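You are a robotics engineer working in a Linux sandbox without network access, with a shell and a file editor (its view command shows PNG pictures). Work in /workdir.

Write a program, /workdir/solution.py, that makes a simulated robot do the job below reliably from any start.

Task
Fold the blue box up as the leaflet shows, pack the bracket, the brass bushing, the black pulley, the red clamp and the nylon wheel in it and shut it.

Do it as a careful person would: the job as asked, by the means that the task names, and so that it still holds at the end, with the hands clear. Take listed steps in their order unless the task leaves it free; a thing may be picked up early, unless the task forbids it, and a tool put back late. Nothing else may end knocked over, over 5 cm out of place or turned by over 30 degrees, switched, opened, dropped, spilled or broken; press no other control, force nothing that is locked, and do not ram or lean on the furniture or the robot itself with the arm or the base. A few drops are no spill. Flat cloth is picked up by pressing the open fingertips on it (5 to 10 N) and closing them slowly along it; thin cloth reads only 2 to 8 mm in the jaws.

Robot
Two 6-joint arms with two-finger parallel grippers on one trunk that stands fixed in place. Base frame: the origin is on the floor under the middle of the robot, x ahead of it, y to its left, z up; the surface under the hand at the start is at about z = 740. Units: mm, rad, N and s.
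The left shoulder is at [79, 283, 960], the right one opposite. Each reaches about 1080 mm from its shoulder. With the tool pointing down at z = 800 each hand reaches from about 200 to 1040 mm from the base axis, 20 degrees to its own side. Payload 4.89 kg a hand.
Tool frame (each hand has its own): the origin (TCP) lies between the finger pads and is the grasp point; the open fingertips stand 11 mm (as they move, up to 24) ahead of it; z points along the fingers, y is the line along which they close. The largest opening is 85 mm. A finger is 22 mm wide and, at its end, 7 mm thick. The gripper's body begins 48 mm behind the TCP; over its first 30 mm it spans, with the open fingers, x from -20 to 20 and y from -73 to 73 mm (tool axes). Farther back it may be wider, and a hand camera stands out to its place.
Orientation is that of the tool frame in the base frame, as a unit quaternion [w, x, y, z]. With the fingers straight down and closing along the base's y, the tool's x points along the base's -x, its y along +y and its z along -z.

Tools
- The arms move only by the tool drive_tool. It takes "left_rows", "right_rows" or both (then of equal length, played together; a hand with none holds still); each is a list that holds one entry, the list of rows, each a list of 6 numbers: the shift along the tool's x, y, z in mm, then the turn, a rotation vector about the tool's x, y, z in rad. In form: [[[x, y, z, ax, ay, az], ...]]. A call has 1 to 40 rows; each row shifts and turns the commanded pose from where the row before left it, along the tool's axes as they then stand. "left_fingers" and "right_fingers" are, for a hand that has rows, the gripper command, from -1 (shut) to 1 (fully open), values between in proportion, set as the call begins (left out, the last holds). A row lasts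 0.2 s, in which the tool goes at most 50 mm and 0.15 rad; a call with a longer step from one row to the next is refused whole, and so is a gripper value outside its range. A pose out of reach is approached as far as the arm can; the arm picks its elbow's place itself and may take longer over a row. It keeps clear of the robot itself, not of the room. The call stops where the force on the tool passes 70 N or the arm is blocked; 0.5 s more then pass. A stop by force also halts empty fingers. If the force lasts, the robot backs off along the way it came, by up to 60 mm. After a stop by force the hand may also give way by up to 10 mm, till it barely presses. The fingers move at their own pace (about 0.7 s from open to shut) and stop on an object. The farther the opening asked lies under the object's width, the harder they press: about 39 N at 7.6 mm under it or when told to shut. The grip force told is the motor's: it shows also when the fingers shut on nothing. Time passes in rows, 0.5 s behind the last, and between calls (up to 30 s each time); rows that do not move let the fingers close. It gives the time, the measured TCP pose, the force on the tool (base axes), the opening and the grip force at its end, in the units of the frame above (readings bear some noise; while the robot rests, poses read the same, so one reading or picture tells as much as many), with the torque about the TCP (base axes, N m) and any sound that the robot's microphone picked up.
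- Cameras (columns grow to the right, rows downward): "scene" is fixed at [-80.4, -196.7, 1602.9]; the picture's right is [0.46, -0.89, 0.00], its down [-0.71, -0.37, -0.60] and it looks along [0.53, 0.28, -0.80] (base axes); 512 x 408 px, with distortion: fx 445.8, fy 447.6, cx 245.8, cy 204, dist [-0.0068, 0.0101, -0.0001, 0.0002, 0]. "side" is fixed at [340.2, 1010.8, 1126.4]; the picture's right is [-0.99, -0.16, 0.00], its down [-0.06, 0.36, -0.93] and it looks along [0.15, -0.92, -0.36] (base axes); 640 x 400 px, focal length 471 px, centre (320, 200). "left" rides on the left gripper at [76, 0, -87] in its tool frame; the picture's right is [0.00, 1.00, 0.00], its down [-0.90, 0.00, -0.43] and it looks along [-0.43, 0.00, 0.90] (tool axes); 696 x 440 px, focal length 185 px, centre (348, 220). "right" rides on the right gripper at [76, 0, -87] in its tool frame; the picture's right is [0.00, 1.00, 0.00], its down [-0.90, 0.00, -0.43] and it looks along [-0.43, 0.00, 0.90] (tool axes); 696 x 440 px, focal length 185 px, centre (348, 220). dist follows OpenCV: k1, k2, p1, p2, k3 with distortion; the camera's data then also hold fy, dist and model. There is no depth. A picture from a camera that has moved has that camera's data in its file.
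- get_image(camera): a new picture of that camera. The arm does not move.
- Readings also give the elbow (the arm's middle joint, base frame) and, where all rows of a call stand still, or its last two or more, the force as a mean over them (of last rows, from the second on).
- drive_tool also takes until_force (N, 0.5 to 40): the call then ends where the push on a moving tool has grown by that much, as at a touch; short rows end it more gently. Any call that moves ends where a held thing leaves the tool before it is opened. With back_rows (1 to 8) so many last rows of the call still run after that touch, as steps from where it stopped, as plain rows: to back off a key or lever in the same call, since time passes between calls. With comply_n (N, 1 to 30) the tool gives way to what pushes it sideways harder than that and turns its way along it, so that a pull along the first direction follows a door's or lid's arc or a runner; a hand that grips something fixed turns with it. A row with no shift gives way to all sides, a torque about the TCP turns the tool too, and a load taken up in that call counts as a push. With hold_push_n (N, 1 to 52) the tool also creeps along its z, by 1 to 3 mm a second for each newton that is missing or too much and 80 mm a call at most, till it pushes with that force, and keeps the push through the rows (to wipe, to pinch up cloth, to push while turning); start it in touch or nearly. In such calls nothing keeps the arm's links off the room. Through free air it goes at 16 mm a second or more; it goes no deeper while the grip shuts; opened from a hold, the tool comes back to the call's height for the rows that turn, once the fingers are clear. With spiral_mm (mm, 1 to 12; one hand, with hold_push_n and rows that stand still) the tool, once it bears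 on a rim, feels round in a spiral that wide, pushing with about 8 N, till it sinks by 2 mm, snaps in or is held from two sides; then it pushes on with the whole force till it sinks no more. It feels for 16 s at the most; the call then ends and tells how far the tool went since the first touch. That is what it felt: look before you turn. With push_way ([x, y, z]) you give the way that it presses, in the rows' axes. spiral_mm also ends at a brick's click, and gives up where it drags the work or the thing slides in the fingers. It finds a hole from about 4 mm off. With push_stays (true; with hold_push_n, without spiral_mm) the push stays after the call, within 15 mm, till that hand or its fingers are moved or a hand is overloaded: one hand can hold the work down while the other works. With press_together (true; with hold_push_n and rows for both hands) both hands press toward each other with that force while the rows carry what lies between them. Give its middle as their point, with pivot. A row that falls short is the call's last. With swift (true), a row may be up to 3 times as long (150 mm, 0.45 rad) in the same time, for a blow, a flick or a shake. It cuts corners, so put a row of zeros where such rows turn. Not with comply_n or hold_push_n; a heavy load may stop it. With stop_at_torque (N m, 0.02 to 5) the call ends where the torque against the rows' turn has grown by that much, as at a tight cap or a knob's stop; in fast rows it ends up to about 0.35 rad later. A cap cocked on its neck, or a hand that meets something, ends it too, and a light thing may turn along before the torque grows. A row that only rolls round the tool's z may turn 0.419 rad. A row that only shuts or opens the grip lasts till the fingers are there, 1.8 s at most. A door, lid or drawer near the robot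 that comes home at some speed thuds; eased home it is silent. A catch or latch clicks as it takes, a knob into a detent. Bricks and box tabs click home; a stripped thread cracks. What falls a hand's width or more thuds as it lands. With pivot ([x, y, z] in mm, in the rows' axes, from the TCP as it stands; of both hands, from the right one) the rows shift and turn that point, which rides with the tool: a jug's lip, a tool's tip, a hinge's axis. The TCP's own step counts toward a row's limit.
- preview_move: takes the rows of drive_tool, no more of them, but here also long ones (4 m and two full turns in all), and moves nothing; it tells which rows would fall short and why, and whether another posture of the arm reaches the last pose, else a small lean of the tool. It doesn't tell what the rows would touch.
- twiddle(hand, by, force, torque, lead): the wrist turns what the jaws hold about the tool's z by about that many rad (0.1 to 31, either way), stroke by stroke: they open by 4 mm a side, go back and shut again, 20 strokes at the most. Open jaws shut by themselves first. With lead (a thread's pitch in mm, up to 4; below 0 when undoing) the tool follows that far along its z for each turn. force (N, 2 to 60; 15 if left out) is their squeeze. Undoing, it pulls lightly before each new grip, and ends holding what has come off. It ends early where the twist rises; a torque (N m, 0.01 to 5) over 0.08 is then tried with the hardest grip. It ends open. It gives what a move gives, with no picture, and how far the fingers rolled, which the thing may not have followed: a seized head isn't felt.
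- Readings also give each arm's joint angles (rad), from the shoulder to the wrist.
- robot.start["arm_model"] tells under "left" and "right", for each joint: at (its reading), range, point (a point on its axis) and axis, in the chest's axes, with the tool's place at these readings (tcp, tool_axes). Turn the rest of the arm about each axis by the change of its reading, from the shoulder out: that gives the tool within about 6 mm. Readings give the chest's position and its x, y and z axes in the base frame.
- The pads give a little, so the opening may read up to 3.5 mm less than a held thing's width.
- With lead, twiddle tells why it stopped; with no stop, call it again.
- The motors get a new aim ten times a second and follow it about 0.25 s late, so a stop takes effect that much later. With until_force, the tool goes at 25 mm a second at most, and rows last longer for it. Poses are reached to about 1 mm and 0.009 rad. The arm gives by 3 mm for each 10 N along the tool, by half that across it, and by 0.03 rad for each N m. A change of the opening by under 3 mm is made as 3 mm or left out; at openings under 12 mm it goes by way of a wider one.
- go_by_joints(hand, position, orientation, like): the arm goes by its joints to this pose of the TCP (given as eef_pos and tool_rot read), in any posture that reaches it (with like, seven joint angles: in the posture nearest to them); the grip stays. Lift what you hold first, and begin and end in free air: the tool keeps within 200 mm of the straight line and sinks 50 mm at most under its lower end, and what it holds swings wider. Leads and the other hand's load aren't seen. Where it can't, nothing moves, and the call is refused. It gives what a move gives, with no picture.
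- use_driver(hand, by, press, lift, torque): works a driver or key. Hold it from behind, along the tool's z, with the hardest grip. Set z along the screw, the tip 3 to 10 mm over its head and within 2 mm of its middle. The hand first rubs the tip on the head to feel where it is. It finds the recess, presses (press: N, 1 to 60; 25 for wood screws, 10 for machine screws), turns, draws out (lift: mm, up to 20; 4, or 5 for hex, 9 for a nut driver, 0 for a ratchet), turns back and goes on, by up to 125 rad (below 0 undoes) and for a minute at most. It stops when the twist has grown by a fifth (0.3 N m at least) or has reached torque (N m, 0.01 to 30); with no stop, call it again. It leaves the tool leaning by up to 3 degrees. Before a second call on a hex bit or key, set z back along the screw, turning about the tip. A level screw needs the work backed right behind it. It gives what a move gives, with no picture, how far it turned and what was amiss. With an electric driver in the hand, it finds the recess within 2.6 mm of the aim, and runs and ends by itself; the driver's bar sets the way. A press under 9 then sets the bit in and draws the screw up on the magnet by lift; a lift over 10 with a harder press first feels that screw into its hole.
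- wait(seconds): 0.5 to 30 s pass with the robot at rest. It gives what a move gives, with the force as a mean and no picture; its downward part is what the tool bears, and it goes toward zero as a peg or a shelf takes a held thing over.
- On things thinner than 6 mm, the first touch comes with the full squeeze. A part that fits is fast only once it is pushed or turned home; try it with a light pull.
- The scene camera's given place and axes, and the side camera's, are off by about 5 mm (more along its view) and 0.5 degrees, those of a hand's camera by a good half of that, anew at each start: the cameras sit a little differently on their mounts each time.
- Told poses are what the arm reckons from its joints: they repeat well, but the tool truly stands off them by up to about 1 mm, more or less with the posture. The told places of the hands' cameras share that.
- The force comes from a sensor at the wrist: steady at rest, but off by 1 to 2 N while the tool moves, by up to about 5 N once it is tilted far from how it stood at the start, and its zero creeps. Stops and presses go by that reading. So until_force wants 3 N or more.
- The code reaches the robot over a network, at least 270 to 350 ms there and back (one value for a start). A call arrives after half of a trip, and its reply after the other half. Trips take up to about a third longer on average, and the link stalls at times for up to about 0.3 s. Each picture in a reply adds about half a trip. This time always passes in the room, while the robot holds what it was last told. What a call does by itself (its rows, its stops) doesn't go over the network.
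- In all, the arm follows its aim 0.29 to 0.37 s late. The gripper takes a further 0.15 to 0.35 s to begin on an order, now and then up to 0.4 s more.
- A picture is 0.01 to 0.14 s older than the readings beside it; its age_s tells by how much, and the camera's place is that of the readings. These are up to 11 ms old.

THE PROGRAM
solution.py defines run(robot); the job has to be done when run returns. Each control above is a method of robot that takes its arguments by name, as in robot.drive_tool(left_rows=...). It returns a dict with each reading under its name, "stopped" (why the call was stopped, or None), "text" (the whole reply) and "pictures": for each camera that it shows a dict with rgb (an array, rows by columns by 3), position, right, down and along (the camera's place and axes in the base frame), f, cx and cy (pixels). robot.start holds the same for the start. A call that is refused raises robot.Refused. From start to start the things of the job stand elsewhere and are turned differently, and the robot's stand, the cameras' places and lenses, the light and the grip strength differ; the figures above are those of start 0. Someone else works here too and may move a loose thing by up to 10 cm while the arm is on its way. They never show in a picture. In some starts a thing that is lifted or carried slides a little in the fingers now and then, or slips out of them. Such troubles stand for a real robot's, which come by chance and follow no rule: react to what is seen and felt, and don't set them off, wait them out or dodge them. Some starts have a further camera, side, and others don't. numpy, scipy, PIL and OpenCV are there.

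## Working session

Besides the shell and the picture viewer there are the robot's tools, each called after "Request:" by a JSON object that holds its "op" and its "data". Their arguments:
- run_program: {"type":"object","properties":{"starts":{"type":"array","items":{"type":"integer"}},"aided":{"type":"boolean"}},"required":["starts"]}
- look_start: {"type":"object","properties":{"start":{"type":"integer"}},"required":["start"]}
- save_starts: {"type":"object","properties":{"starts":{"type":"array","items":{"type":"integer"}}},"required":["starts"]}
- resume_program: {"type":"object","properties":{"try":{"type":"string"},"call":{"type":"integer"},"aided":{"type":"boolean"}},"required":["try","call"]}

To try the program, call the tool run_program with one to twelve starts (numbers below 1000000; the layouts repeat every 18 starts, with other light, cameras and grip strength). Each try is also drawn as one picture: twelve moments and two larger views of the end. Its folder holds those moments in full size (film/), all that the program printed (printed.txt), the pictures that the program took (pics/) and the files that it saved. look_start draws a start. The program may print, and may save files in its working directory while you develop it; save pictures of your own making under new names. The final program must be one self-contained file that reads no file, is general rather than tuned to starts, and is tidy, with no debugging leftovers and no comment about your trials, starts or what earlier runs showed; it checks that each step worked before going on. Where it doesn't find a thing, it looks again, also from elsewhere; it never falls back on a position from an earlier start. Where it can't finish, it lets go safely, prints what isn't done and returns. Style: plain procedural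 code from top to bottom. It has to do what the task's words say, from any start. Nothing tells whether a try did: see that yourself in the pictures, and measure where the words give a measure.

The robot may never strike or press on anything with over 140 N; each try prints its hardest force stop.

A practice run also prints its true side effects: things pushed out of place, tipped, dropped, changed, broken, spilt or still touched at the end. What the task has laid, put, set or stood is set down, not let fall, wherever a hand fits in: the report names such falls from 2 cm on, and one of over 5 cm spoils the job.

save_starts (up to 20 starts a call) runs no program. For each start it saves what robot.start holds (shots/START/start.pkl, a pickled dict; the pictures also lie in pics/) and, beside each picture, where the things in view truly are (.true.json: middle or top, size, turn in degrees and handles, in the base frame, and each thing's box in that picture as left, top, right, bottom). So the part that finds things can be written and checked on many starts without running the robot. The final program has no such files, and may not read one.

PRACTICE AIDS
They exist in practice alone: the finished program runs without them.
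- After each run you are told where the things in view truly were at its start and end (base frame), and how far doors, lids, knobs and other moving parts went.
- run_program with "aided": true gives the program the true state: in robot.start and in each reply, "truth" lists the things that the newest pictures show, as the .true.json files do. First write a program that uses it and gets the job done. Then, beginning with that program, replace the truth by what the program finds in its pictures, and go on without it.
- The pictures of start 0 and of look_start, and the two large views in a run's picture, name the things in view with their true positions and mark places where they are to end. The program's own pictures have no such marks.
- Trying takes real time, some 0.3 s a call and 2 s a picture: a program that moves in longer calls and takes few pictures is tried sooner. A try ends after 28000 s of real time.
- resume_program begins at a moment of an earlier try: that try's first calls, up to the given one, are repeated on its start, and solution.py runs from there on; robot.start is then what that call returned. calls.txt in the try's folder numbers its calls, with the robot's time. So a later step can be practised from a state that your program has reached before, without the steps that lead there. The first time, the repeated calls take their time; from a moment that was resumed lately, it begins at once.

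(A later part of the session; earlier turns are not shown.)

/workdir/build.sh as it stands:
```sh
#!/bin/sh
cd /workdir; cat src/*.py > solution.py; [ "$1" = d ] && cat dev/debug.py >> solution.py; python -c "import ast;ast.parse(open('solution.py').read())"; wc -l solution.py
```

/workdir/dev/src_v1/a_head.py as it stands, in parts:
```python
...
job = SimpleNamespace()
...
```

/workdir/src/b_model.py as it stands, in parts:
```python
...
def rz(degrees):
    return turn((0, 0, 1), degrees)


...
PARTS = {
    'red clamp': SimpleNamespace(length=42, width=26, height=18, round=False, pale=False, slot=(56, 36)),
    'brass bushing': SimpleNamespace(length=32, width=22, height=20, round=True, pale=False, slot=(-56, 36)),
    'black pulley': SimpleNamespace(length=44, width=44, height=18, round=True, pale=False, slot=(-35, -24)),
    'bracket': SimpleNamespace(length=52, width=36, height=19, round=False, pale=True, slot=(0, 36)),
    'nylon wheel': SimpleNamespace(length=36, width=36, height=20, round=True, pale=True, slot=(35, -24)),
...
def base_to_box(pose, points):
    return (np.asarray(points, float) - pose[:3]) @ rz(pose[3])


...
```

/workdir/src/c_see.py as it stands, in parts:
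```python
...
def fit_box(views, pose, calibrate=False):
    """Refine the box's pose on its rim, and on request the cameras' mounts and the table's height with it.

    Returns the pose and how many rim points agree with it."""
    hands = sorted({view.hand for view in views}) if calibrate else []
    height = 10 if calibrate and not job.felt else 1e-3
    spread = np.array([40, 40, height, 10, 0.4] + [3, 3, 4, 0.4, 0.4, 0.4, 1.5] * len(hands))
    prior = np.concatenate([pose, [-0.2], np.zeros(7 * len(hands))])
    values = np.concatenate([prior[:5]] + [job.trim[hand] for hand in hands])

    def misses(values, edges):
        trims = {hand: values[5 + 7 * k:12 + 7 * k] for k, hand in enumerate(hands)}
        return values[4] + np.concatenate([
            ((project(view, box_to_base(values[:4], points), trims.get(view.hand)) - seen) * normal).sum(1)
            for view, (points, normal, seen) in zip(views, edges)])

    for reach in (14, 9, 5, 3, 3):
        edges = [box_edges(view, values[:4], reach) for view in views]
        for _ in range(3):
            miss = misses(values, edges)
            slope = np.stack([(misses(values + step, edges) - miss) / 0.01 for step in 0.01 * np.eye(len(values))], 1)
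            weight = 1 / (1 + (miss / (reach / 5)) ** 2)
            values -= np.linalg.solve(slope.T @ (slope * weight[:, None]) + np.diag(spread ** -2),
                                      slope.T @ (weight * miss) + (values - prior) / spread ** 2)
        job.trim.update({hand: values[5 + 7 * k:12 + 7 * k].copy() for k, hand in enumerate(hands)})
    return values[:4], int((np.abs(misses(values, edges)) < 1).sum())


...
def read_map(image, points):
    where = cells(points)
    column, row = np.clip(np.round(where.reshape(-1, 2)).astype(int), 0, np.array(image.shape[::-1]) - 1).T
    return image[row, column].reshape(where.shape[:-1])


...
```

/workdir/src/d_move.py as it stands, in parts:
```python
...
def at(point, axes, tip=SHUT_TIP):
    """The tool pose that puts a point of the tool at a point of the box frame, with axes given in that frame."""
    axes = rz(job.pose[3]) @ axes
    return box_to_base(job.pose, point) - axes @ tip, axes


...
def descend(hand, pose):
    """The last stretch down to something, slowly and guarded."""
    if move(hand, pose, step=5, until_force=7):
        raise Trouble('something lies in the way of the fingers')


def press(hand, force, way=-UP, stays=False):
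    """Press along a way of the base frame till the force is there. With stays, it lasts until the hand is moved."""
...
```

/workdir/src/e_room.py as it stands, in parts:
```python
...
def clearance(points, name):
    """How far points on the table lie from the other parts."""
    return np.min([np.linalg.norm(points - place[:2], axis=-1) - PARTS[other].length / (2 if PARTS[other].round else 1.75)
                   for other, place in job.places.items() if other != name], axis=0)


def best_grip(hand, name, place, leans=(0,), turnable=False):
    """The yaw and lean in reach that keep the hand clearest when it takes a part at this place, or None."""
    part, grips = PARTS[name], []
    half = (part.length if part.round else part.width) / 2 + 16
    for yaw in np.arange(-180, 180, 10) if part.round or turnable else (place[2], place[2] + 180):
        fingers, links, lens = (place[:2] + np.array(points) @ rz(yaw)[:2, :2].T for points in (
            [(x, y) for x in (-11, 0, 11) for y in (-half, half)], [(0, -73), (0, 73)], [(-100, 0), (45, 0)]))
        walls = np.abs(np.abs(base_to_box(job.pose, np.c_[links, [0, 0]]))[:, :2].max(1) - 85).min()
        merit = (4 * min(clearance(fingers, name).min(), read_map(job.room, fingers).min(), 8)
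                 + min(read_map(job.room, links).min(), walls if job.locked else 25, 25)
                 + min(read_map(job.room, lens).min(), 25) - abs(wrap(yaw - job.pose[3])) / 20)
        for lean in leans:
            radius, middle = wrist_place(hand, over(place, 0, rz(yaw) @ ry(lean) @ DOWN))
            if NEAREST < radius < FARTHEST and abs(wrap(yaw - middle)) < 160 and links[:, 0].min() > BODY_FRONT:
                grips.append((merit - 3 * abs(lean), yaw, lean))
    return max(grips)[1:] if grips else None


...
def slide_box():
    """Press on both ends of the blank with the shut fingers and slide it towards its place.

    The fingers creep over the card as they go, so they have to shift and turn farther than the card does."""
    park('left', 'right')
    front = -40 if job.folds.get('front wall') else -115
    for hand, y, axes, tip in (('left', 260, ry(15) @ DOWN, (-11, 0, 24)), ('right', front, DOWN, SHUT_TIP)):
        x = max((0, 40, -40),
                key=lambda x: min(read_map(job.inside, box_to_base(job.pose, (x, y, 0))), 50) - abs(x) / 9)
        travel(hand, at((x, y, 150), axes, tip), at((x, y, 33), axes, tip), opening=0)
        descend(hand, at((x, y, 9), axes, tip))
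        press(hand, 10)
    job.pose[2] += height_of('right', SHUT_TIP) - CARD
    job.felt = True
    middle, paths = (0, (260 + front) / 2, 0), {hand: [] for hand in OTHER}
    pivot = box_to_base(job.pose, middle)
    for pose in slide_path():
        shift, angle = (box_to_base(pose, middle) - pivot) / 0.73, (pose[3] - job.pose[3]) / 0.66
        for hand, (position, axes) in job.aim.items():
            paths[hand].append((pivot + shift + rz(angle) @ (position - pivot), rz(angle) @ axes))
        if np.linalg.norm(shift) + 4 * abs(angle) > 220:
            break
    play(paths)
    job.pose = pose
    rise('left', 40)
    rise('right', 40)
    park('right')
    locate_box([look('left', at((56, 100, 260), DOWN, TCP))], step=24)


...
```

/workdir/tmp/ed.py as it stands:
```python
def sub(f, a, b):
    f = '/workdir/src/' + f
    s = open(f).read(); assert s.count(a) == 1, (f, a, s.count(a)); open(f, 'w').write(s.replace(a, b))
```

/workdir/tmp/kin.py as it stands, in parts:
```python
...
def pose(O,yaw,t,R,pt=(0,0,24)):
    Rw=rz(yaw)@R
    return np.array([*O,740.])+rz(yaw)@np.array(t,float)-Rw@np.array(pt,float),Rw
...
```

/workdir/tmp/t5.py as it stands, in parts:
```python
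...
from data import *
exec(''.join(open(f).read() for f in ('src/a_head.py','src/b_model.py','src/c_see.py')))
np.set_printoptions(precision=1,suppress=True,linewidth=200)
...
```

```bash
cd /workdir && grep -n -E "roll_front_wall|fold_ears" runs/053_start5/log.txt | grep -v "park\|rise" | cut -c1-210 | sed -n 1,80p; grep -n "== inspect" runs/053_start5/log.txt | cut -c1-200 | head
```

```text
104:#95 251s fold_ears>hold L [ 1.6 55.6 32.2] F [ 0.4 -1.3  0.7] w 0.0   
105:#96 253s fold_ears>hold>descend L [-0.7 54.7 11.3] F [-0.2 -1.2  0.5] w 0.0   
106:#97 255s fold_ears>hold>press L [-0.3 54.7  7.6] F [-4.4 -4.3 23.4] w 0.0   
107:#98 259s fold_ears>swing_ear R [ 126.3 -101.4   80.4] F [-0.3  0.3  0.1] w 0.0   
108:#99 261s fold_ears>swing_ear R [ 126.9 -100.9   25.1] F [0.1 0.3 0.5] w 0.0   
109:#100 266s fold_ears>swing_ear R [ 62.8 -59.1  15.1] F [-0.5 -0.5 -0.2] w 0.0   
110:#102 272s fold_ears>swing_ear R [  61.4 -106.1   80.3] F [-0.2  0.2 -0.4] w 0.0   
111:#103 275s fold_ears>swing_ear R [108.9 -40.1  80.3] F [-0.3  0.5 -0.3] w 0.0   
113:#105 279s fold_ears>swing_ear R [-127.5 -101.3   80.6] F [-0.3  0.5  0.6] w 0.0   
114:#106 281s fold_ears>swing_ear R [-127.4 -101.6   25.6] F [0.1 0.4 0.6] w 0.0   
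115:#107 286s fold_ears>swing_ear R [-63.8 -59.7  15.4] F [ 0.4 -0.7  0.1] w 0.0   
116:#109 292s fold_ears>swing_ear R [ -61.7 -106.1   80.3] F [-0.4  0.5 -0.4] w 0.0   
117:#110 295s fold_ears>swing_ear R [-109.8  -40.3   80.4] F [ 0.3  0.  -0.4] w 0.0   
121:#114 306s fold_ears>inspect>look R [ 55.5   0.3 204.1] F [-0.3 -0.  -0.5] w 84.8   
122:#115 PIC right fold_ears>inspect>look
126:#117 316s lock_front_wall>roll_front_wall>hold L [ 0.1 64.4 32.9] F [ 0.6 -2.4  0.5] w 0.0   
127:#118 318s lock_front_wall>roll_front_wall>hold>descend L [ 0.1 64.6  9.7] F [ 0.1 -2.   0.1] w 0.0   
128:#119 320s lock_front_wall>roll_front_wall>hold>press L [ 0.1 64.8  7.6] F [-6.7 -6.2 38.6] w 0.0   
129:#120 324s lock_front_wall>roll_front_wall>find_table R [  -0.9 -209.7   30.7] F [ 0.  -0.2  0.4] w 84.8   
130:#121 327s lock_front_wall>roll_front_wall>find_table>descend R [  -0.9 -209.2    3.3] F [ 0.3 -0.1  0.6] w 84.8   
131:#122 329s lock_front_wall>roll_front_wall>find_table>press R [  -0.5 -208.9    0.1] F [0.6 0.6 5.5] w 85.5   
132:#123 332s lock_front_wall>roll_front_wall R [  -0.6 -191.2   34. ] F [  0.1 -10.7   2.8] w 85.3   
133:#124 334s lock_front_wall>roll_front_wall R [  -0.6 -206.6    1.2] F [-0.2  0.1  0.2] w 84.8   
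134:#125 337s lock_front_wall>roll_front_wall R [  -0.6 -162.6   70.8] F [-0.3 -4.1  1.5] w 85.3   
135:#126 339s lock_front_wall>roll_front_wall R [ -0.5 -98.6  73.4] F [ 1.7 -2.6  2. ] w 85.3   
136:#127 342s lock_front_wall>roll_front_wall R [ -0.8 -72.6  62.4] F [ 1.7 -1.4  2.7] w 85.3   
137:#128 344s lock_front_wall>roll_front_wall R [ -0.9 -78.4  62.5] F [-0.3 -0.6  2.9] w 85.3   
138:#129 346s lock_front_wall>roll_front_wall R [ -0.8 -72.4  53.8] F [-0.3 -0.4  5.5] w 85.3   
139:#130 348s lock_front_wall>roll_front_wall R [ -1.4 -44.2  47.4] F [ 1.1 -1.1  3.6] w 85.3 stopped in row 10 (right hand): the force on the tool changed by as much as was asked; the commanded pose now lies o
160:#149 402s lock_front_wall>roll_front_wall>hold L [-0.9 64.9 31.7] F [ 0.6 -1.4  0.6] w 0.0   
161:#150 404s lock_front_wall>roll_front_wall>hold>descend L [-0.2 64.9 11.3] F [ 0.2 -1.1  0.7] w 0.0   
162:#151 406s lock_front_wall>roll_front_wall>hold>press L [ 0.3 65.2  7.6] F [-7.6 -6.1 41.9] w 0.0   
163:#152 411s lock_front_wall>roll_front_wall R [   1.  -173.3   27.7] F [0.  0.4 0.6] w 84.8   
164:#153 415s lock_front_wall>roll_front_wall R [  0.2 -96.6  72.6] F [ 0.6 -0.5  0.7] w 84.8   
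165:#154 418s lock_front_wall>roll_front_wall R [ -0.  -71.1  61.9] F [ 0.7 -0.5  2.5] w 85.3   
166:#155 420s lock_front_wall>roll_front_wall R [ -0.3 -77.4  61.8] F [ 0.9 -0.5  2.1] w 85.3   
167:#156 421s lock_front_wall>roll_front_wall R [  0.1 -71.2  53.1] F [ 0.9 -0.4  3.8] w 85.3   
168:#157 425s lock_front_wall>roll_front_wall R [  0.  -44.9  24.8] F [-0.2  1.8  5.9] w 85.3   
169:#158 427s lock_front_wall>roll_front_wall>press L [ 1.  65.8  7.4] F [-7.3 -4.9 50.3] w 0.0   
170:#159 430s lock_front_wall>roll_front_wall R [  0.1 -46.2   6.1] F [-0.6  3.3  2.3] w 85.3   
171:#160 433s lock_front_wall>roll_front_wall>press R [ -0.2 -51.9   7.2] F [-0.2 14.2 -1.3] w 85.3   
172:#161 435s lock_front_wall>roll_front_wall>press R [ -0.2 -55.3   7.8] F [ 1.4 15.4 -0.2] w 85.3   
173:#162 437s lock_front_wall>roll_front_wall>press R [ -0.1 -59.9   7.9] F [ 1.6 17.3  0.9] w 85.3   
174:#163 440s lock_front_wall>roll_front_wall>press R [  0.1 -66.    7.7] F [ 0.2 15.7  0.9] w 85.3   
175:#164 442s lock_front_wall>roll_front_wall>press R [  0.2 -69.9   7.8] F [ 1.1 29.  -3.2] w 85.3   
176:#165 445s lock_front_wall>roll_front_wall R [  0.5 -51.8  96.1] F [ 0.3 -0.1 -0.3] w 84.8   
180:#169 457s lock_front_wall>roll_front_wall>inspect>look R [ 55.4  -0.5 203.5] F [0.1 0.  0. ] w 84.8   
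181:#170 PIC right lock_front_wall>roll_front_wall>inspect>look
192:#178 478s fold_ears>hold R [  0.1 -11.1  32.7] F [-0.6  1.2 -0.1] w 0.0   
193:#179 480s fold_ears>hold>descend R [  0.2 -10.9  10. ] F [-0.8  0.9  0. ] w 0.0   
194:#180 482s fold_ears>hold>press R [  0.3 -10.8   7.8] F [-2.4 -2.1 24.4] w 0.0   
195:#181 487s fold_ears>swing_ear L [126.1 100.4  79.9] F [-0.1 -0.5 -0.4] w 0.0   
196:#182 488s fold_ears>swing_ear L [125.4  99.8  25.3] F [ 0.5 -0.8  0.6] w 0.0   
197:#183 494s fold_ears>swing_ear L [65.4 54.7 15.4] F [-0.5 -0.4 -0.4] w 0.0   
198:#185 500s fold_ears>swing_ear L [ 60.3 105.4  80. ] F [-0.1 -0.5 -0.8] w 0.0   
200:#187 504s fold_ears>swing_ear L [-124.7  100.5   80.9] F [ 0.1 -0.4 -0.5] w 0.0   
201:#188 505s fold_ears>swing_ear L [-124.9  100.    25.1] F [ 0.3 -0.8 -1. ] w 0.0   
202:#189 510s fold_ears>swing_ear L [-64.7  54.6  15.5] F [ 0.5  0.3 -1. ] w 0.0   
203:#191 516s fold_ears>swing_ear L [-60.1 105.4  79.6] F [ 0.4 -0.7 -0.4] w 0.0   
207:#195 527s fold_ears>inspect>look L [ 56.9  -0.3 204.1] F [-0.   0.3 -1.1] w 85.3   
208:#196 PIC left fold_ears>inspect>look
84:== inspect left left side [86.0] [424.4  81.7 740.  -27. ] err [-0.6 -0.3  0. ] true lbe=-12 ls=87
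102:== inspect left right side [85.0] [423.9  82.5 740.  -26.6] err [-0.1 -0.5  0.4] true rbe=-10 rs=86 rfe=-10 lbe=-12 ls=86
123:== inspect right right front ear left front ear [94.0, 96.0] [425.5  83.3 740.  -26.9] err [-0.5 -0.7  0.1] true rbe=-10 rs=86 rfe=85 lbe=-12 ls=87 lfe=85
182:== inspect right front wall [89.0] [429.2  83.8 740.  -27.3] err [-0.8 -0.2 -0.3] true rbe=-10 rs=90 rfe=90 fw=90 wt=79 iw=100 lbe=-12 ls=90 lfe=90
190:== inspect right front wall left side right side [89.0, 91.0, 92.0] [429.5  83.8 740.  -27.3] err [-0.5 -0.2 -0.3] true rbe=-10 rs=90 rfe=90 fw=89 wt=90 iw=89 lbe=-12 ls=90 lfe=90
209:== inspect left right back ear left back ear [103.0, 99.0] [429.5  83.6 740.  -27.2] err [-0.5 -0.4 -0.2] true rbe=94 rs=90 rfe=90 fw=89 wt=90 iw=89 lbe=93 ls=90 lfe=90
214:== inspect right back wall [0.0] [428.9  83.  740.  -27.3] err [-1.1 -1.  -0.3] true rbe=94 rs=90 rfe=90 fw=89 wt=90 iw=89 lbe=93 ls=90 lfe=90
234:== inspect right back wall [35.0] [428.3  80.9 740.  -27.4] err [-1.7 -1.1 -0.4] true bw=36 rbe=94 rs=90 rfe=90 fw=89 wt=89 iw=90 lbe=93 ls=90 lfe=90
253:== inspect left back wall left wing [-31.0, 98.0] [429.4  78.7 740.  -27.2] err [ -6.6 -13.3  -0.2] true bw=32 rbe=93 rs=90 rfe=90 fw=89 wt=89 iw=90 lbe=93 ls=90 lfe=90
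272:== inspect left back wall right wing [-31.0, 98.0] [429.1  76.2 740.  -26.8] err [ -6.9 -12.8   0.2] true rlw=94 bw=31 rbe=93 rs=90 rfe=90 fw=89 wt=89 iw=90 lbe=93 ls=90 lfe=90
```

```bash
cd /workdir && for d in runs/05[03]_*; do echo $d; grep -E "roll_front_wall (L|R)" $d/log.txt | tail -12 | sed -n 3,9p | cut -c1-170; done; ls runs/053_start5 runs/053_start5/film
```

```text
runs/050_start0
#184 491s lock_front_wall>roll_front_wall R [  -0.7 -161.1   70.2] F [-0.3 -2.2 -0.1] w 85.2   
#185 493s lock_front_wall>roll_front_wall R [ -0.3 -97.7  72.6] F [-0.4 -2.4 -0.5] w 85.2   
#186 497s lock_front_wall>roll_front_wall R [ -0.2 -68.4  54.1] F [ 0.3 -3.6  5.7] w 85.2   
#187 500s lock_front_wall>roll_front_wall R [  0.3 -45.1  24.5] F [0.  1.7 4.5] w 85.9   
#189 505s lock_front_wall>roll_front_wall R [ -0.2 -46.6   6.9] F [0.5 2.9 1.7] w 85.2   
#193 517s lock_front_wall>roll_front_wall R [ -0.5 -46.3  95.7] F [ 1.  -0.7 -0.7] w 85.2   
runs/050_start4
#182 503s lock_front_wall>roll_front_wall R [  -0.1 -161.2   69.8] F [ 0.7 -2.6 -0.4] w 85.2   
#183 505s lock_front_wall>roll_front_wall R [  0.1 -97.9  72.2] F [-0.8 -2.3  1.6] w 85.2   
#184 509s lock_front_wall>roll_front_wall R [  0.2 -68.3  54.6] F [ 0.3 -3.2  3.9] w 85.2   
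#185 512s lock_front_wall>roll_front_wall R [  2.2 -48.8  48.9] F [-6.1 -8.1 50.7] w 86.4   
#208 576s lock_front_wall>roll_front_wall R [  -1.  -172.9   29.9] F [-0.  -0.4 -0.5] w 85.2   
#209 579s lock_front_wall>roll_front_wall R [ -0.6 -98.1  71.5] F [-0.1 -0.7 -0.5] w 85.2   
#210 583s lock_front_wall>roll_front_wall R [ -0.6 -69.8  53.7] F [-1.2 -4.5  5.2] w 85.2   
runs/050_start6
#173 454s lock_front_wall>roll_front_wall R [   0.4 -161.5   70.4] F [-0.7 -3.1  1.7] w 84.8   
#174 456s lock_front_wall>roll_front_wall R [  0.5 -97.7  72.6] F [-0.3 -2.1  2.1] w 85.2   
#175 460s lock_front_wall>roll_front_wall R [  0.5 -68.7  55.6] F [-0.1 -5.7  8.6] w 85.6   
#176 463s lock_front_wall>roll_front_wall R [  1.  -46.5  50.5] F [ -4.3 -14.9  59.3] w 87.1   
#199 529s lock_front_wall>roll_front_wall R [  -0.1 -173.9   30.5] F [-0.8  0.8  0.9] w 84.8   
#200 533s lock_front_wall>roll_front_wall R [ -0.3 -96.7  71.3] F [-0.6 -0.6  0.6] w 84.8   
#201 536s lock_front_wall>roll_front_wall R [ -0.1 -68.3  54.5] F [-0.1 -3.4  7.7] w 85.6   
runs/050_start9
#195 519s lock_front_wall>roll_front_wall R [   0.2 -160.7   69.9] F [ 0.5 -4.   1.1] w 85.1   
#196 521s lock_front_wall>roll_front_wall R [  0.1 -97.1  72.2] F [ 0.8 -2.7  1.9] w 85.1   
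#197 525s lock_front_wall>roll_front_wall R [  0.2 -68.   53.9] F [-0.1 -4.   5.3] w 85.1   
#198 528s lock_front_wall>roll_front_wall R [  0.1 -45.2  25.5] F [-0.5  1.1  5.8] w 86.0   
#200 533s lock_front_wall>roll_front_wall R [ -0.  -46.4   6.5] F [-0.1  3.7  2.3] w 85.1   
#204 545s lock_front_wall>roll_front_wall R [  0.1 -45.2  95.7] F [-0.4 -0.   0.4] w 85.1   
runs/053_start2
#166 443s lock_front_wall>roll_front_wall R [  -0.2 -161.    68.6] F [-0.4 -2.2  0. ] w 84.8   
#167 446s lock_front_wall>roll_front_wall R [ -0.1 -96.9  72. ] F [ 1.  -1.8  2.4] w 85.2   
#168 449s lock_front_wall>roll_front_wall R [  0.6 -72.2  62.5] F [-0.  -5.   4.6] w 85.2   
#169 451s lock_front_wall>roll_front_wall R [  0.5 -75.9  64.2] F [0.7 0.9 6.4] w 85.6   
#170 453s lock_front_wall>roll_front_wall R [  0.5 -70.6  54.3] F [0.2 0.8 8.2] w 85.6   
#171 456s lock_front_wall>roll_front_wall R [  0.5 -45.4  23.9] F [-0.5  1.6  5.9] w 85.6   
#173 462s lock_front_wall>roll_front_wall R [ -0.4 -45.4   5.9] F [1.4 3.6 2. ] w 85.2   
runs/053_start3
#125 350s lock_front_wall>roll_front_wall R [   0.1 -161.2   69.7] F [ 0.6 -2.4 -0.1] w 85.3   
#126 353s lock_front_wall>roll_front_wall R [  0.5 -97.2  72.2] F [ 0.7 -1.3  1.3] w 85.3   
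#127 356s lock_front_wall>roll_front_wall R [  0.5 -73.1  62. ] F [-1.2 -5.   4.2] w 85.3   
#128 358s lock_front_wall>roll_front_wall R [  0.6 -76.4  63.4] F [-1.4  0.3  5.4] w 85.5   
#129 360s lock_front_wall>roll_front_wall R [  0.3 -71.3  54.1] F [0.6 0.7 7. ] w 85.5   
#130 363s lock_front_wall>roll_front_wall R [  0.1 -45.8  24. ] F [-0.1  2.5  5.5] w 85.5   
#132 369s lock_front_wall>roll_front_wall R [ -0.2 -46.3   6. ] F [-1.3  2.3  1.5] w 85.3   
runs/053_start5
#129 346s lock_front_wall>roll_front_wall R [ -0.8 -72.4  53.8] F [-0.3 -0.4  5.5] w 85.3   
#130 348s lock_front_wall>roll_front_wall R [ -1.4 -44.2  47.4] F [ 1.1 -1.1  3.6] w 85.3 stopped in row 10 (right hand): the force on the tool changed by as much as was 
#152 411s lock_front_wall>roll_front_wall R [   1.  -173.3   27.7] F [0.  0.4 0.6] w 84.8   
#153 415s lock_front_wall>roll_front_wall R [  0.2 -96.6  72.6] F [ 0.6 -0.5  0.7] w 84.8   
#154 418s lock_front_wall>roll_front_wall R [ -0.  -71.1  61.9] F [ 0.7 -0.5  2.5] w 85.3   
#155 420s lock_front_wall>roll_front_wall R [ -0.3 -77.4  61.8] F [ 0.9 -0.5  2.1] w 85.3   
#156 421s lock_front_wall>roll_front_wall R [  0.1 -71.2  53.1] F [ 0.9 -0.4  3.8] w 85.3   
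runs/053_start7
#149 420s lock_front_wall>roll_front_wall R [   0.2 -161.7   69.2] F [-1.  -3.1  0.5] w 85.2   
#150 422s lock_front_wall>roll_front_wall R [  0.3 -98.5  72.4] F [ 0.9 -1.5  1.4] w 85.2   
#151 426s lock_front_wall>roll_front_wall R [  0.5 -73.7  62. ] F [-0.6 -6.   3.8] w 85.2   
#152 428s lock_front_wall>roll_front_wall R [  0.9 -76.9  63.8] F [-0.7  1.2  6. ] w 85.5   
#153 430s lock_front_wall>roll_front_wall R [  1.  -71.5  54.6] F [-0.2 -0.6  6.3] w 85.5   
#154 433s lock_front_wall>roll_front_wall R [  1.  -45.3  24. ] F [0.5 2.3 5.2] w 85.5   
#156 439s lock_front_wall>roll_front_wall R [  0.9 -46.8   6.6] F [0.9 3.4 1.5] w 85.2   
runs/053_start5:
calls.txt
film
film.png
job.pkl
log.txt
pics
printed.txt
snap_115.pkl
snap_148.pkl
snap_177.pkl
snap_196.pkl
snap_218.pkl
snap_236.pkl
snap_254.pkl
snap_273.pkl
snap_282.pkl
snap_295.pkl
snap_309.pkl
snap_323.pkl
snap_337.pkl
snap_351.pkl
snap_42.pkl
snap_60.pkl
snap_77.pkl
snap_94.pkl
solution.py

runs/053_start5/film:
00_0s.png
01_46s.png
02_70s.png
03_113s.png
04_177s.png
05_245s.png
06_306s.png
07_427s.png
08_589s.png
09_771s.png
10_857s.png
11_991s.png
```

```bash
cd /workdir && python - <<'E'
import sys; sys.path.insert(0,'tmp')
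from ed import sub
sub('c_see.py', "    height = 10 if calibrate and not job.felt else 1e-3", "    height = 1.5 if calibrate and not job.felt else 1e-3")
sub('e_room.py', "        descend(hand, at((x, y, 9), axes, tip))\n        press(hand, 10)", "        descend(hand, at((x, y, 12), axes, tip))\n        press(hand, 10)")
sub('e_room.py', '''    """How far points on the table lie from the other parts."""
    return np.min([np.linalg.norm(points - place[:2], axis=-1) - PARTS[other].length / (2 if PARTS[other].round else 1.75)
                   for other, place in job.places.items() if other != name], axis=0)
''', '''    """How far points on the table lie from the other parts."""
    radii = {other: part.length / (2 if part.round else 1.75) for other, part in PARTS.items() if other != name}
    return np.min([np.linalg.norm(points - job.places[other][:2], axis=-1) - radii[other] for other in radii], axis=0)


def headroom(points):
    """How near the nearest of some points comes to a bulky thing or to a wall of the box."""
    walls = np.abs(np.abs((points - job.pose[:2]) @ rz(job.pose[3])[:2, :2]).max(1) - 88) - 4
    return min(read_map(job.room, points).min(), walls.min() if job.locked else np.inf)
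''')
sub('e_room.py', """        fingers, links, lens = (place[:2] + np.array(points) @ rz(yaw)[:2, :2].T for points in (
            [(x, y) for x in (-11, 0, 11) for y in (-half, half)], [(0, -73), (0, 73)], [(-100, 0), (45, 0)]))
        walls = np.abs(np.abs(base_to_box(job.pose, np.c_[links, [0, 0]]))[:, :2].max(1) - 85).min()
        merit = (4 * min(clearance(fingers, name).min(), read_map(job.room, fingers).min(), 8)
                 + min(read_map(job.room, links).min(), walls if job.locked else 25, 25)
""", """        fingers, links, lens = (place[:2] + np.array(points) @ rz(yaw)[:2, :2].T for points in (
            [(x, y) for x in (-11, 0, 11) for y in (-half, half)], [(0, y) for y in (-73, -55, 55, 73)],
            [(-100, 0), (45, 0)]))
        merit = (4 * min(clearance(fingers, name).min(), headroom(fingers), 8) + min(headroom(links), 25)
""")
E
./build.sh d; grep -n "clearance" src/*.py
```

```text
1318 solution.py
src/e_room.py:80:def clearance(points, name):
src/e_room.py:100:        merit = (4 * min(clearance(fingers, name).min(), headroom(fingers), 8) + min(headroom(links), 25)
src/e_room.py:185:    crowded = np.maximum(50 - clearance(GRID, name), 0) + np.maximum(100 - job.room, 0) + np.maximum(50 - job.inside, 0)
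```

Request:
{"op": "run_program", "data": {"starts": [116,136,119,138,139,122], "aided": true}}

```text
start 116: the program ran to its end; ended at 1045 s after 391 calls; force stops 0; side effects: none; picture: runs/056_start116/film.png
truly, at the start (base frame, mm): blue box middle [404.0, 252.0, 741.0], turned 9.0 degrees; bracket middle [357.0, -180.0, 749.0], turned -155.0 degrees; blue box inside top [403.0, 254.0, 743.0], turned 9.0 degrees; brass bushing middle [584.0, -53.0, 750.0], turned -174.0 degrees; black pulley middle [505.0, -139.0, 749.0], turned 21.0 degrees; red clamp middle [497.0, -22.0, 749.0], turned -148.0 degrees; nylon wheel middle [389.0, -15.0, 750.0], turned -59.0 degrees; blue box right side middle [518.0, 270.0, 741.0], turned to 0.0 degrees (shut 90.0, open 0.0); blue box right front ear middle [536.0, 159.0, 741.0], turned to -0.0 degrees (shut 90.0, open 0.0); box leaflet middle [785.0, 228.0, 873.0], turned -76.0 degrees; blue box right back ear middle [501.0, 380.0, 741.0], turned to 0.0 degrees (shut 90.0, open 0.0); blue box front wall middle [421.0, 142.0, 741.0], turned to -0.0 degrees (shut 90.0, open 0.0); blue box wall top middle [425.0, 115.0, 741.0], turned to -0.0 degrees (shut 90.0, open 0.0); blue box inner wall middle [430.0, 88.0, 741.0], turned to -0.0 degrees (shut 90.0, open 0.0); blue box back wall middle [386.0, 362.0, 741.0], turned to -0.0 degrees (shut 90.0, open 0.0); blue box right lid wing middle [474.0, 487.0, 741.0], turned to 0.0 degrees (shut 90.0, open 0.0)
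truly, at the end (base frame, mm): blue box middle [538.0, 46.0, 741.0], turned 11.0 degrees; bracket middle [530.0, 81.0, 752.0], turned -168.0 degrees; blue box inside top [538.0, 47.0, 743.0], turned 11.0 degrees; brass bushing middle [475.0, 68.0, 753.0], turned -173.0 degrees; black pulley middle [508.0, 14.0, 752.0], turned 24.0 degrees; red clamp middle [585.0, 91.0, 752.0], turned -170.0 degrees; nylon wheel middle [577.0, 27.0, 753.0], turned -59.0 degrees; green work shirt middle [535.0, -444.0, 781.0], its own corners (two of the hem, then the upper outer ends) [[399.0, -400.0, 742.0], [535.0, -426.0, 741.0], [449.0, -521.0, 743.0], [465.0, -365.0, 741.0]], the middle of its top edge [674.0, -453.0, 749.0], 13% lying open; bronze half nut middle [518.0, 728.0, 761.0], turned -90.0 degrees
truly, parts that move: blue box right side turns from 90 (shut) to 0 (open) degrees: 0 at the start, 0 to 145.2 on the way, 89.8 at the end; blue box right front ear turns from 90 (shut) to 0 (open) degrees: -0 at the start, -25.3 to 157.6 on the way, 89.6 at the end; blue box right back ear turns from 90 (shut) to 0 (open) degrees: 0 at the start, -25.3 to 160.9 on the way, 91.7 at the end; blue box front wall turns from 90 (shut) to 0 (open) degrees: -0 at the start, -0 to 90.6 on the way, 89.4 at the end; blue box wall top turns from 90 (shut) to 0 (open) degrees: -0 at the start, -0.2 to 98.4 on the way, 89.6 at the end; blue box inner wall turns from 90 (shut) to 0 (open) degrees: -0 at the start, -0 to 107.3 on the way, 89.6 at the end; blue box back wall turns from 90 (shut) to 0 (open) degrees: -0 at the start, -0 to 90.6 on the way, 87.7 at the end; blue box right lid wing turns from 90 (shut) to 0 (open) degrees: 0 at the start, 0 to 160.7 on the way, 95.1 at the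 end
The box is folded, packed and shut.

start 136: the program ran to its end; ended at 975 s after 359 calls; force stops 0; side effects: none; picture: runs/056_start136/film.png
truly, at the start (base frame, mm): blue box middle [464.0, 230.0, 741.0], turned 29.0 degrees; bracket middle [423.0, -68.0, 749.0], turned -111.0 degrees; blue box inside top [464.0, 231.0, 743.0], turned 29.0 degrees; brass bushing middle [653.0, -149.0, 750.0], turned -109.0 degrees; black pulley middle [352.0, -165.0, 749.0], turned -113.0 degrees; red clamp middle [696.0, -89.0, 749.0], turned 130.0 degrees; nylon wheel middle [490.0, -217.0, 750.0], turned -98.0 degrees; box leaflet middle [783.0, 259.0, 873.0], turned -82.0 degrees; blue box right front ear middle [620.0, 187.0, 741.0], turned to -0.0 degrees (shut 90.0, open 0.0); blue box right side middle [566.0, 286.0, 741.0], turned to 0.0 degrees (shut 90.0, open 0.0); green work shirt middle [635.0, -494.0, 781.0], its own corners (two of the hem, then the upper outer ends) [[499.0, -450.0, 742.0], [635.0, -476.0, 741.0], [549.0, -571.0, 743.0], [565.0, -415.0, 741.0]], the middle of its top edge [774.0, -503.0, 749.0], 13% lying open; blue box right back ear middle [513.0, 383.0, 741.0], turned to 0.0 degrees (shut 90.0, open 0.0); blue box front wall middle [518.0, 132.0, 741.0], turned to -0.0 degrees (shut 90.0, open 0.0); blue box wall top middle [532.0, 108.0, 741.0], turned to -0.0 degrees (shut 90.0, open 0.0); blue box inner wall middle [545.0, 84.0, 741.0], turned to -0.0 degrees (shut 90.0, open 0.0); blue box back wall middle [411.0, 327.0, 741.0], turned to -0.0 degrees (shut 90.0, open 0.0)
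truly, at the end (base frame, mm): blue box middle [510.0, 35.0, 741.0], turned 1.0 degrees; bracket middle [510.0, 71.0, 752.0], turned -179.0 degrees; blue box inside top [510.0, 36.0, 743.0], turned 1.0 degrees; brass bushing middle [453.0, 70.0, 753.0], turned -110.0 degrees; black pulley middle [473.0, 9.0, 752.0], turned -112.0 degrees; red clamp middle [566.0, 71.0, 752.0], turned -180.0 degrees; nylon wheel middle [546.0, 11.0, 753.0], turned -97.0 degrees; green work shirt middle [635.0, -494.0, 781.0], its own corners (two of the hem, then the upper outer ends) [[499.0, -450.0, 742.0], [635.0, -476.0, 741.0], [549.0, -571.0, 743.0], [565.0, -415.0, 741.0]], the middle of its top edge [774.0, -503.0, 749.0], 13% lying open; black thumb nut middle [570.0, 678.0, 754.0], turned -90.0 degrees; bronze half nut middle [618.0, 678.0, 761.0], turned -90.0 degrees; black thumb nut middle [570.0, 738.0, 754.0], turned -90.0 degrees; bronze half nut middle [618.0, 738.0, 761.0], turned -90.0 degrees; brass thumb nut middle [570.0, 798.0, 754.0], turned -90.0 degrees
truly, parts that move: blue box right front ear turns from 90 (shut) to 0 (open) degrees: -0 at the start, -26.6 to 151.6 on the way, 89.6 at the end; blue box right side turns from 90 (shut) to 0 (open) degrees: 0 at the start, 0 to 145.7 on the way, 89.9 at the end; blue box right back ear turns from 90 (shut) to 0 (open) degrees: 0 at the start, -26.5 to 162.5 on the way, 91 at the end; blue box front wall turns from 90 (shut) to 0 (open) degrees: -0 at the start, -0.1 to 90.8 on the way, 89.4 at the end; blue box wall top turns from 90 (shut) to 0 (open) degrees: -0 at the start, -0.3 to 98.4 on the way, 89.3 at the end; blue box inner wall turns from 90 (shut) to 0 (open) degrees: -0 at the start, -0 to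 108.2 on the way, 89.9 at the end; blue box back wall turns from 90 (shut) to 0 (open) degrees: -0 at the start, -0.1 to 90.6 on the way, 87.6 at the end; blue box right lid wing turns from 90 (shut) to 0 (open) degrees: 0 at the start, 0 to 159.3 on the way, 94.3 at the end
The box is folded, packed and shut.

start 119: the program ran to its end; ended at 964 s after 360 calls; force stops 0; side effects: none; picture: runs/056_start119/film.png
truly, at the start (base frame, mm): blue box middle [536.0, 22.0, 741.0], turned 4.0 degrees; bracket middle [365.0, -305.0, 749.0], turned -146.0 degrees; blue box inside top [535.0, 23.0, 743.0], turned 4.0 degrees; brass bushing middle [690.0, -301.0, 750.0], turned 30.0 degrees; black pulley middle [384.0, -219.0, 749.0], turned 117.0 degrees; red clamp middle [632.0, -262.0, 749.0], turned -92.0 degrees; nylon wheel middle [469.0, -275.0, 750.0], turned -34.0 degrees; blue box back wall middle [527.0, 133.0, 741.0], turned to -0.0 degrees (shut 90.0, open 0.0); blue box right back ear middle [643.0, 141.0, 741.0], turned to 0.0 degrees (shut 90.0, open 0.0); blue box right side middle [651.0, 30.0, 741.0], turned to 0.0 degrees (shut 90.0, open 0.0); box leaflet middle [797.0, 156.0, 873.0], turned -93.0 degrees; blue box left back ear middle [412.0, 123.0, 741.0], turned to 0.0 degrees (shut 90.0, open 0.0); blue box left side middle [420.0, 13.0, 741.0], turned to 0.0 degrees (shut 90.0, open 0.0); blue box lid middle [519.0, 238.0, 741.0], turned to 0.0 degrees (shut 90.0, open 0.0); blue box front wall middle [544.0, -89.0, 741.0], turned to -0.0 degrees (shut 90.0, open 0.0); blue box right lid wing middle [625.0, 249.0, 741.0], turned to 0.0 degrees (shut 90.0, open 0.0)
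truly, at the end (base frame, mm): blue box middle [494.0, 27.0, 741.0], turned -2.0 degrees; bracket middle [495.0, 63.0, 752.0], turned 178.0 degrees; blue box inside top [494.0, 29.0, 743.0], turned -2.0 degrees; brass bushing middle [438.0, 65.0, 753.0], turned 20.0 degrees; black pulley middle [457.0, 4.0, 752.0], turned 115.0 degrees; red clamp middle [550.0, 61.0, 752.0], turned 178.0 degrees; nylon wheel middle [528.0, 2.0, 753.0], turned -36.0 degrees; black thumb nut middle [570.0, 528.0, 754.0], turned -90.0 degrees; bronze half nut middle [618.0, 528.0, 761.0], turned -90.0 degrees; black thumb nut middle [570.0, 588.0, 754.0], turned -90.0 degrees; bronze half nut middle [618.0, 588.0, 761.0], turned -90.0 degrees; green work shirt middle [635.0, -644.0, 781.0], its own corners (two of the hem, then the upper outer ends) [[499.0, -600.0, 742.0], [635.0, -626.0, 741.0], [549.0, -720.0, 743.0], [565.0, -565.0, 741.0]], the middle of its top edge [774.0, -653.0, 749.0], 13% lying open; brass thumb nut middle [570.0, 648.0, 754.0], turned -90.0 degrees; wing lock screw middle [618.0, 648.0, 766.0], turned -90.0 degrees; short lead screw middle [668.0, 618.0, 763.0], turned 180.0 degrees; long lead screw middle [714.0, 618.0, 763.0], turned 180.0 degrees
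truly, parts that move: blue box back wall turns from 90 (shut) to 0 (open) degrees: -0 at the start, -0.1 to 90.6 on the way, 87.5 at the end; blue box right back ear turns from 90 (shut) to 0 (open) degrees: 0 at the start, -24.5 to 160.8 on the way, 89.4 at the end; blue box right side turns from 90 (shut) to 0 (open) degrees: 0 at the start, 0 to 144.9 on the way, 89.8 at the end; blue box left back ear turns from 90 (shut) to 0 (open) degrees: 0 at the start, -25 to 160.9 on the way, 89.4 at the end; blue box left side turns from 90 (shut) to 0 (open) degrees: 0 at the start, 0 to 145.1 on the way, 89.8 at the end; blue box lid turns from 90 (shut) to 0 (open) degrees: 0 at the start, -1.2 to 93.7 on the way, 93.7 at the end; blue box front wall turns from 90 (shut) to 0 (open) degrees: -0 at the start, -0.1 to 91.2 on the way, 89.4 at the end; blue box right lid wing turns from 90 (shut) to 0 (open) degrees: 0 at the start, 0 to 161.1 on the way, 95.2 at the end
The box is folded, packed and shut.

start 138: the program ran to its end; ended at 1067 s after 396 calls; force stops 0; side effects: none; picture: runs/056_start138/film.png
truly, at the start (base frame, mm): blue box middle [494.0, 215.0, 741.0], turned -32.0 degrees; bracket middle [442.0, -41.0, 749.0], turned -5.0 degrees; blue box inside top [495.0, 216.0, 743.0], turned -32.0 degrees; brass bushing middle [639.0, -48.0, 750.0], turned 17.0 degrees; black pulley middle [518.0, -153.0, 749.0], turned 36.0 degrees; red clamp middle [362.0, -99.0, 749.0], turned -172.0 degrees; nylon wheel middle [643.0, 31.0, 750.0], turned 7.0 degrees; blue box right back ear middle [651.0, 248.0, 741.0], turned to 0.0 degrees (shut 90.0, open 0.0); blue box right lid wing middle [700.0, 347.0, 741.0], turned to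 0.0 degrees (shut 90.0, open 0.0); blue box back wall middle [552.0, 309.0, 741.0], turned to -0.0 degrees (shut 90.0, open 0.0); blue box lid middle [608.0, 400.0, 741.0], turned to 0.0 degrees (shut 90.0, open 0.0); box leaflet middle [852.0, 208.0, 873.0], turned -88.0 degrees; blue box right side middle [593.0, 154.0, 741.0], turned to 0.0 degrees (shut 90.0, open 0.0); blue box lid flap middle [661.0, 486.0, 741.0], turned to 0.0 degrees (shut 90.0, open 0.0); blue box left lid wing middle [519.0, 458.0, 741.0], turned to 0.0 degrees (shut 90.0, open 0.0); blue box left back ear middle [453.0, 370.0, 741.0], turned to 0.0 degrees (shut 90.0, open 0.0)
truly, at the end (base frame, mm): blue box middle [474.0, 129.0, 741.0], turned -16.0 degrees; bracket middle [484.0, 164.0, 752.0], turned -16.0 degrees; blue box inside top [475.0, 130.0, 743.0], turned -16.0 degrees; brass bushing middle [428.0, 179.0, 753.0], turned 20.0 degrees; black pulley middle [432.0, 114.0, 752.0], turned 39.0 degrees; red clamp middle [537.0, 149.0, 752.0], turned 164.0 degrees; nylon wheel middle [501.0, 95.0, 753.0], turned 11.0 degrees; green work shirt middle [635.0, -494.0, 781.0], its own corners (two of the hem, then the upper outer ends) [[499.0, -450.0, 742.0], [635.0, -476.0, 741.0], [549.0, -571.0, 743.0], [565.0, -415.0, 741.0]], the middle of its top edge [774.0, -503.0, 749.0], 13% lying open; black thumb nut middle [570.0, 678.0, 754.0], turned -90.0 degrees; bronze half nut middle [618.0, 678.0, 761.0], turned -90.0 degrees; black thumb nut middle [570.0, 738.0, 754.0], turned -90.0 degrees; blue box left back ear middle [436.0, 227.0, 766.0], turned to 89.4 degrees (shut 90.0, open 0.0); bronze half nut middle [618.0, 738.0, 761.0], turned -90.0 degrees; blue box back wall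 middle [499.0, 213.0, 766.0], turned to 87.5 degrees (shut 90.0, open 0.0); blue box right back ear middle [559.0, 191.0, 766.0], turned to 89.4 degrees (shut 90.0, open 0.0); brass thumb nut middle [570.0, 798.0, 754.0], turned -90.0 degrees
truly, parts that move: blue box right back ear turns from 90 (shut) to 0 (open) degrees: 0 at the start, -25.6 to 161 on the way, 89.4 at the end; blue box right lid wing turns from 90 (shut) to 0 (open) degrees: 0 at the start, 0 to 161.9 on the way, 92.9 at the end; blue box back wall turns from 90 (shut) to 0 (open) degrees: -0 at the start, -0 to 90.6 on the way, 87.5 at the end; blue box lid turns from 90 (shut) to 0 (open) degrees: 0 at the start, -1.3 to 93.3 on the way, 93.3 at the end; blue box right side turns from 90 (shut) to 0 (open) degrees: 0 at the start, 0 to 145.3 on the way, 89.8 at the end; blue box lid flap turns from 90 (shut) to 0 (open) degrees: 0 at the start, -1.2 to 127.8 on the way, 86.4 at the end; blue box left lid wing turns from 90 (shut) to 0 (open) degrees: 0 at the start, 0 to 159.4 on the way, 92.4 at the end; blue box left back ear turns from 90 (shut) to 0 (open) degrees: 0 at the start, -25 to 162.5 on the way, 89.4 at the end
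While shutting the lid: the lid stands open
The box is folded, packed and shut.

start 139: the program ran to its end; ended at 1071 s after 402 calls; force stops 0; side effects: none; picture: runs/056_start139/film.png
truly, at the start (base frame, mm): blue box middle [449.0, 175.0, 741.0], turned 14.0 degrees; bracket middle [452.0, -129.0, 749.0], turned 154.0 degrees; blue box inside top [448.0, 177.0, 743.0], turned 14.0 degrees; brass bushing middle [468.0, -199.0, 750.0], turned 43.0 degrees; black pulley middle [555.0, -49.0, 749.0], turned 86.0 degrees; red clamp middle [380.0, -75.0, 749.0], turned -17.0 degrees; nylon wheel middle [662.0, 22.0, 750.0], turned 71.0 degrees; blue box right side middle [562.0, 203.0, 741.0], turned to 0.0 degrees (shut 90.0, open 0.0); blue box right front ear middle [588.0, 93.0, 741.0], turned to -0.0 degrees (shut 90.0, open 0.0); blue box right back ear middle [535.0, 310.0, 741.0], turned to 0.0 degrees (shut 90.0, open 0.0); box leaflet middle [852.0, 127.0, 873.0], turned -95.0 degrees; blue box front wall middle [475.0, 67.0, 741.0], turned to -0.0 degrees (shut 90.0, open 0.0); blue box back wall middle [422.0, 283.0, 741.0], turned to -0.0 degrees (shut 90.0, open 0.0); blue box wall top middle [482.0, 40.0, 741.0], turned to -0.0 degrees (shut 90.0, open 0.0); blue box right lid wing middle [499.0, 414.0, 741.0], turned to 0.0 degrees (shut 90.0, open 0.0); blue box inner wall middle [488.0, 13.0, 741.0], turned to -0.0 degrees (shut 90.0, open 0.0)
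truly, at the end (base frame, mm): blue box middle [483.0, 158.0, 741.0], turned -9.0 degrees; bracket middle [487.0, 194.0, 752.0], turned 171.0 degrees; blue box inside top [483.0, 159.0, 743.0], turned -9.0 degrees; brass bushing middle [429.0, 202.0, 753.0], turned 44.0 degrees; black pulley middle [443.0, 139.0, 752.0], turned 87.0 degrees; red clamp middle [542.0, 186.0, 752.0], turned -9.0 degrees; nylon wheel middle [513.0, 130.0, 753.0], turned 71.0 degrees; green work shirt middle [635.0, -544.0, 781.0], its own corners (two of the hem, then the upper outer ends) [[499.0, -500.0, 742.0], [635.0, -526.0, 741.0], [549.0, -621.0, 743.0], [565.0, -465.0, 741.0]], the middle of its top edge [774.0, -553.0, 749.0], 13% lying open; black thumb nut middle [570.0, 628.0, 754.0], turned -90.0 degrees; bronze half nut middle [618.0, 628.0, 761.0], turned -90.0 degrees; black thumb nut middle [570.0, 688.0, 754.0], turned -90.0 degrees; bronze half nut middle [618.0, 688.0, 761.0], turned -90.0 degrees; blue box left back ear middle [432.0, 249.0, 766.0], turned to 92.0 degrees (shut 90.0, open 0.0); blue box back wall middle [496.0, 244.0, 766.0], turned to 87.6 degrees (shut 90.0, open 0.0); brass thumb nut middle [570.0, 748.0, 754.0], turned -90.0 degrees; blue box right back ear middle [559.0, 229.0, 766.0], turned to 92.1 degrees (shut 90.0, open 0.0)
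truly, parts that move: blue box right side turns from 90 (shut) to 0 (open) degrees: 0 at the start, 0 to 145.8 on the way, 89.8 at the end; blue box right front ear turns from 90 (shut) to 0 (open) degrees: -0 at the start, -27.1 to 152.7 on the way, 89.6 at the end; blue box right back ear turns from 90 (shut) to 0 (open) degrees: 0 at the start, -27 to 162.2 on the way, 92.1 at the end; blue box front wall turns from 90 (shut) to 0 (open) degrees: -0 at the start, -0.1 to 91.2 on the way, 89.4 at the end; blue box back wall turns from 90 (shut) to 0 (open) degrees: -0 at the start, -0.1 to 90.6 on the way, 87.6 at the end; blue box wall top turns from 90 (shut) to 0 (open) degrees: -0 at the start, -0 to 98.4 on the way, 88.9 at the end; blue box right lid wing turns from 90 (shut) to 0 (open) degrees: 0 at the start, 0 to 161.8 on the way, 95.7 at the end; blue box inner wall turns from 90 (shut) to 0 (open) degrees: -0 at the start, -0 to 108.2 on the way, 90.3 at the end
The box is folded, packed and shut.

start 122: the program ran to its end; ended at 738 s after 269 calls; force stops 0; side effects: none; picture: runs/056_start122/film.png
truly, at the start (base frame, mm): blue box middle [496.0, 172.0, 741.0], turned 31.0 degrees; bracket middle [623.0, -171.0, 749.0], turned 126.0 degrees; blue box inside top [495.0, 174.0, 743.0], turned 31.0 degrees; brass bushing middle [531.0, -102.0, 750.0], turned 6.0 degrees; black pulley middle [465.0, -81.0, 749.0], turned 65.0 degrees; red clamp middle [699.0, -61.0, 749.0], turned -93.0 degrees; nylon wheel middle [638.0, -45.0, 750.0], turned 27.0 degrees; blue box right side middle [596.0, 231.0, 741.0], turned to 0.0 degrees (shut 90.0, open 0.0); blue box right back ear middle [540.0, 326.0, 741.0], turned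 to 0.0 degrees (shut 90.0, open 0.0); blue box back wall middle [439.0, 268.0, 741.0], turned to -0.0 degrees (shut 90.0, open 0.0); blue box right front ear middle [653.0, 134.0, 741.0], turned to -0.0 degrees (shut 90.0, open 0.0); blue box right lid wing middle [475.0, 416.0, 741.0], turned to 0.0 degrees (shut 90.0, open 0.0); blue box front wall middle [553.0, 76.0, 741.0], turned to -0.0 degrees (shut 90.0, open 0.0); blue box lid middle [386.0, 359.0, 741.0], turned to -0.0 degrees (shut 90.0, open 0.0); blue box inner wall middle [581.0, 29.0, 741.0], turned to -0.0 degrees (shut 90.0, open 0.0); box leaflet middle [848.0, 123.0, 873.0], turned -85.0 degrees
truly, at the end (base frame, mm): blue box middle [530.0, 145.0, 741.0], turned -8.0 degrees; bracket middle [623.0, -171.0, 749.0], turned 126.0 degrees; blue box inside top [530.0, 146.0, 743.0], turned -8.0 degrees; brass bushing middle [533.0, -144.0, 750.0], turned 7.0 degrees; black pulley middle [460.0, -133.0, 749.0], turned 66.0 degrees; red clamp middle [699.0, -61.0, 749.0], turned -93.0 degrees; nylon wheel middle [638.0, -96.0, 750.0], turned 27.0 degrees; blue box lid flap middle [577.0, 460.0, 742.0], turned to 0.2 degrees (shut 90.0, open 0.0); blue box left lid wing middle [457.0, 378.0, 742.0], turned to 0.1 degrees (shut 90.0, open 0.0); green work shirt middle [685.0, -544.0, 781.0], its own corners (two of the hem, then the upper outer ends) [[549.0, -500.0, 742.0], [685.0, -526.0, 741.0], [599.0, -621.0, 743.0], [615.0, -465.0, 741.0]], the middle of its top edge [824.0, -553.0, 749.0], 13% lying open; blue box lid middle [562.0, 360.0, 742.0], turned to -0.4 degrees (shut 90.0, open 0.0); black thumb nut middle [620.0, 628.0, 754.0], turned -90.0 degrees; bronze half nut middle [668.0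, 628.0, 761.0], turned -90.0 degrees; blue box left back ear middle [449.0, 268.0, 766.0], turned to -11.2 degrees (shut 90.0, open 0.0); black thumb nut middle [620.0, 688.0, 754.0], turned -90.0 degrees; bronze half nut middle [668.0, 688.0, 761.0], turned -90.0 degrees
truly, parts that move: blue box right side turns from 90 (shut) to 0 (open) degrees: 0 at the start, 0 to 145.5 on the way, 86.9 at the end; blue box right back ear turns from 90 (shut) to 0 (open) degrees: 0 at the start, -26 to 0.1 on the way, -11.4 at the end; blue box back wall turns from 90 (shut) to 0 (open) degrees: -0 at the start, -0.1 to 0.7 on the way, 0.3 at the end; blue box right front ear turns from 90 (shut) to 0 (open) degrees: -0 at the start, -26 to 149.5 on the way, 86.1 at the end; blue box right lid wing turns from 90 (shut) to 0 (open) degrees: 0 at the start, -0.1 to 0.2 on the way, 0.1 at the end; blue box front wall turns from 90 (shut) to 0 (open) degrees: -0 at the start, -0.1 to 82.5 on the way, 43.2 at the end; blue box lid turns from 90 (shut) to 0 (open) degrees: -0 at the start, -0.8 to 0.1 on the way, -0.4 at the end; blue box inner wall turns from 90 (shut) to 0 (open) degrees: -0 at the start, -0 to 37.3 on the way, 19.7 at the end
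While locking the front wall: the inner wall is caught on an ear
While locking the front wall: the inner wall is caught on an ear
While locking the front wall: the inner wall is caught on an ear
While locking the front wall: the inner wall is caught on an ear
Not done: locking the front wall, turning in the back ears, raising the back wall, folding the left wing, folding the right wing, folding the flap, standing the tray on the table, packing the brass bushing, packing the black pulley, packing the nylon wheel, packing the red clamp, packing the bracket, shutting the lid
```

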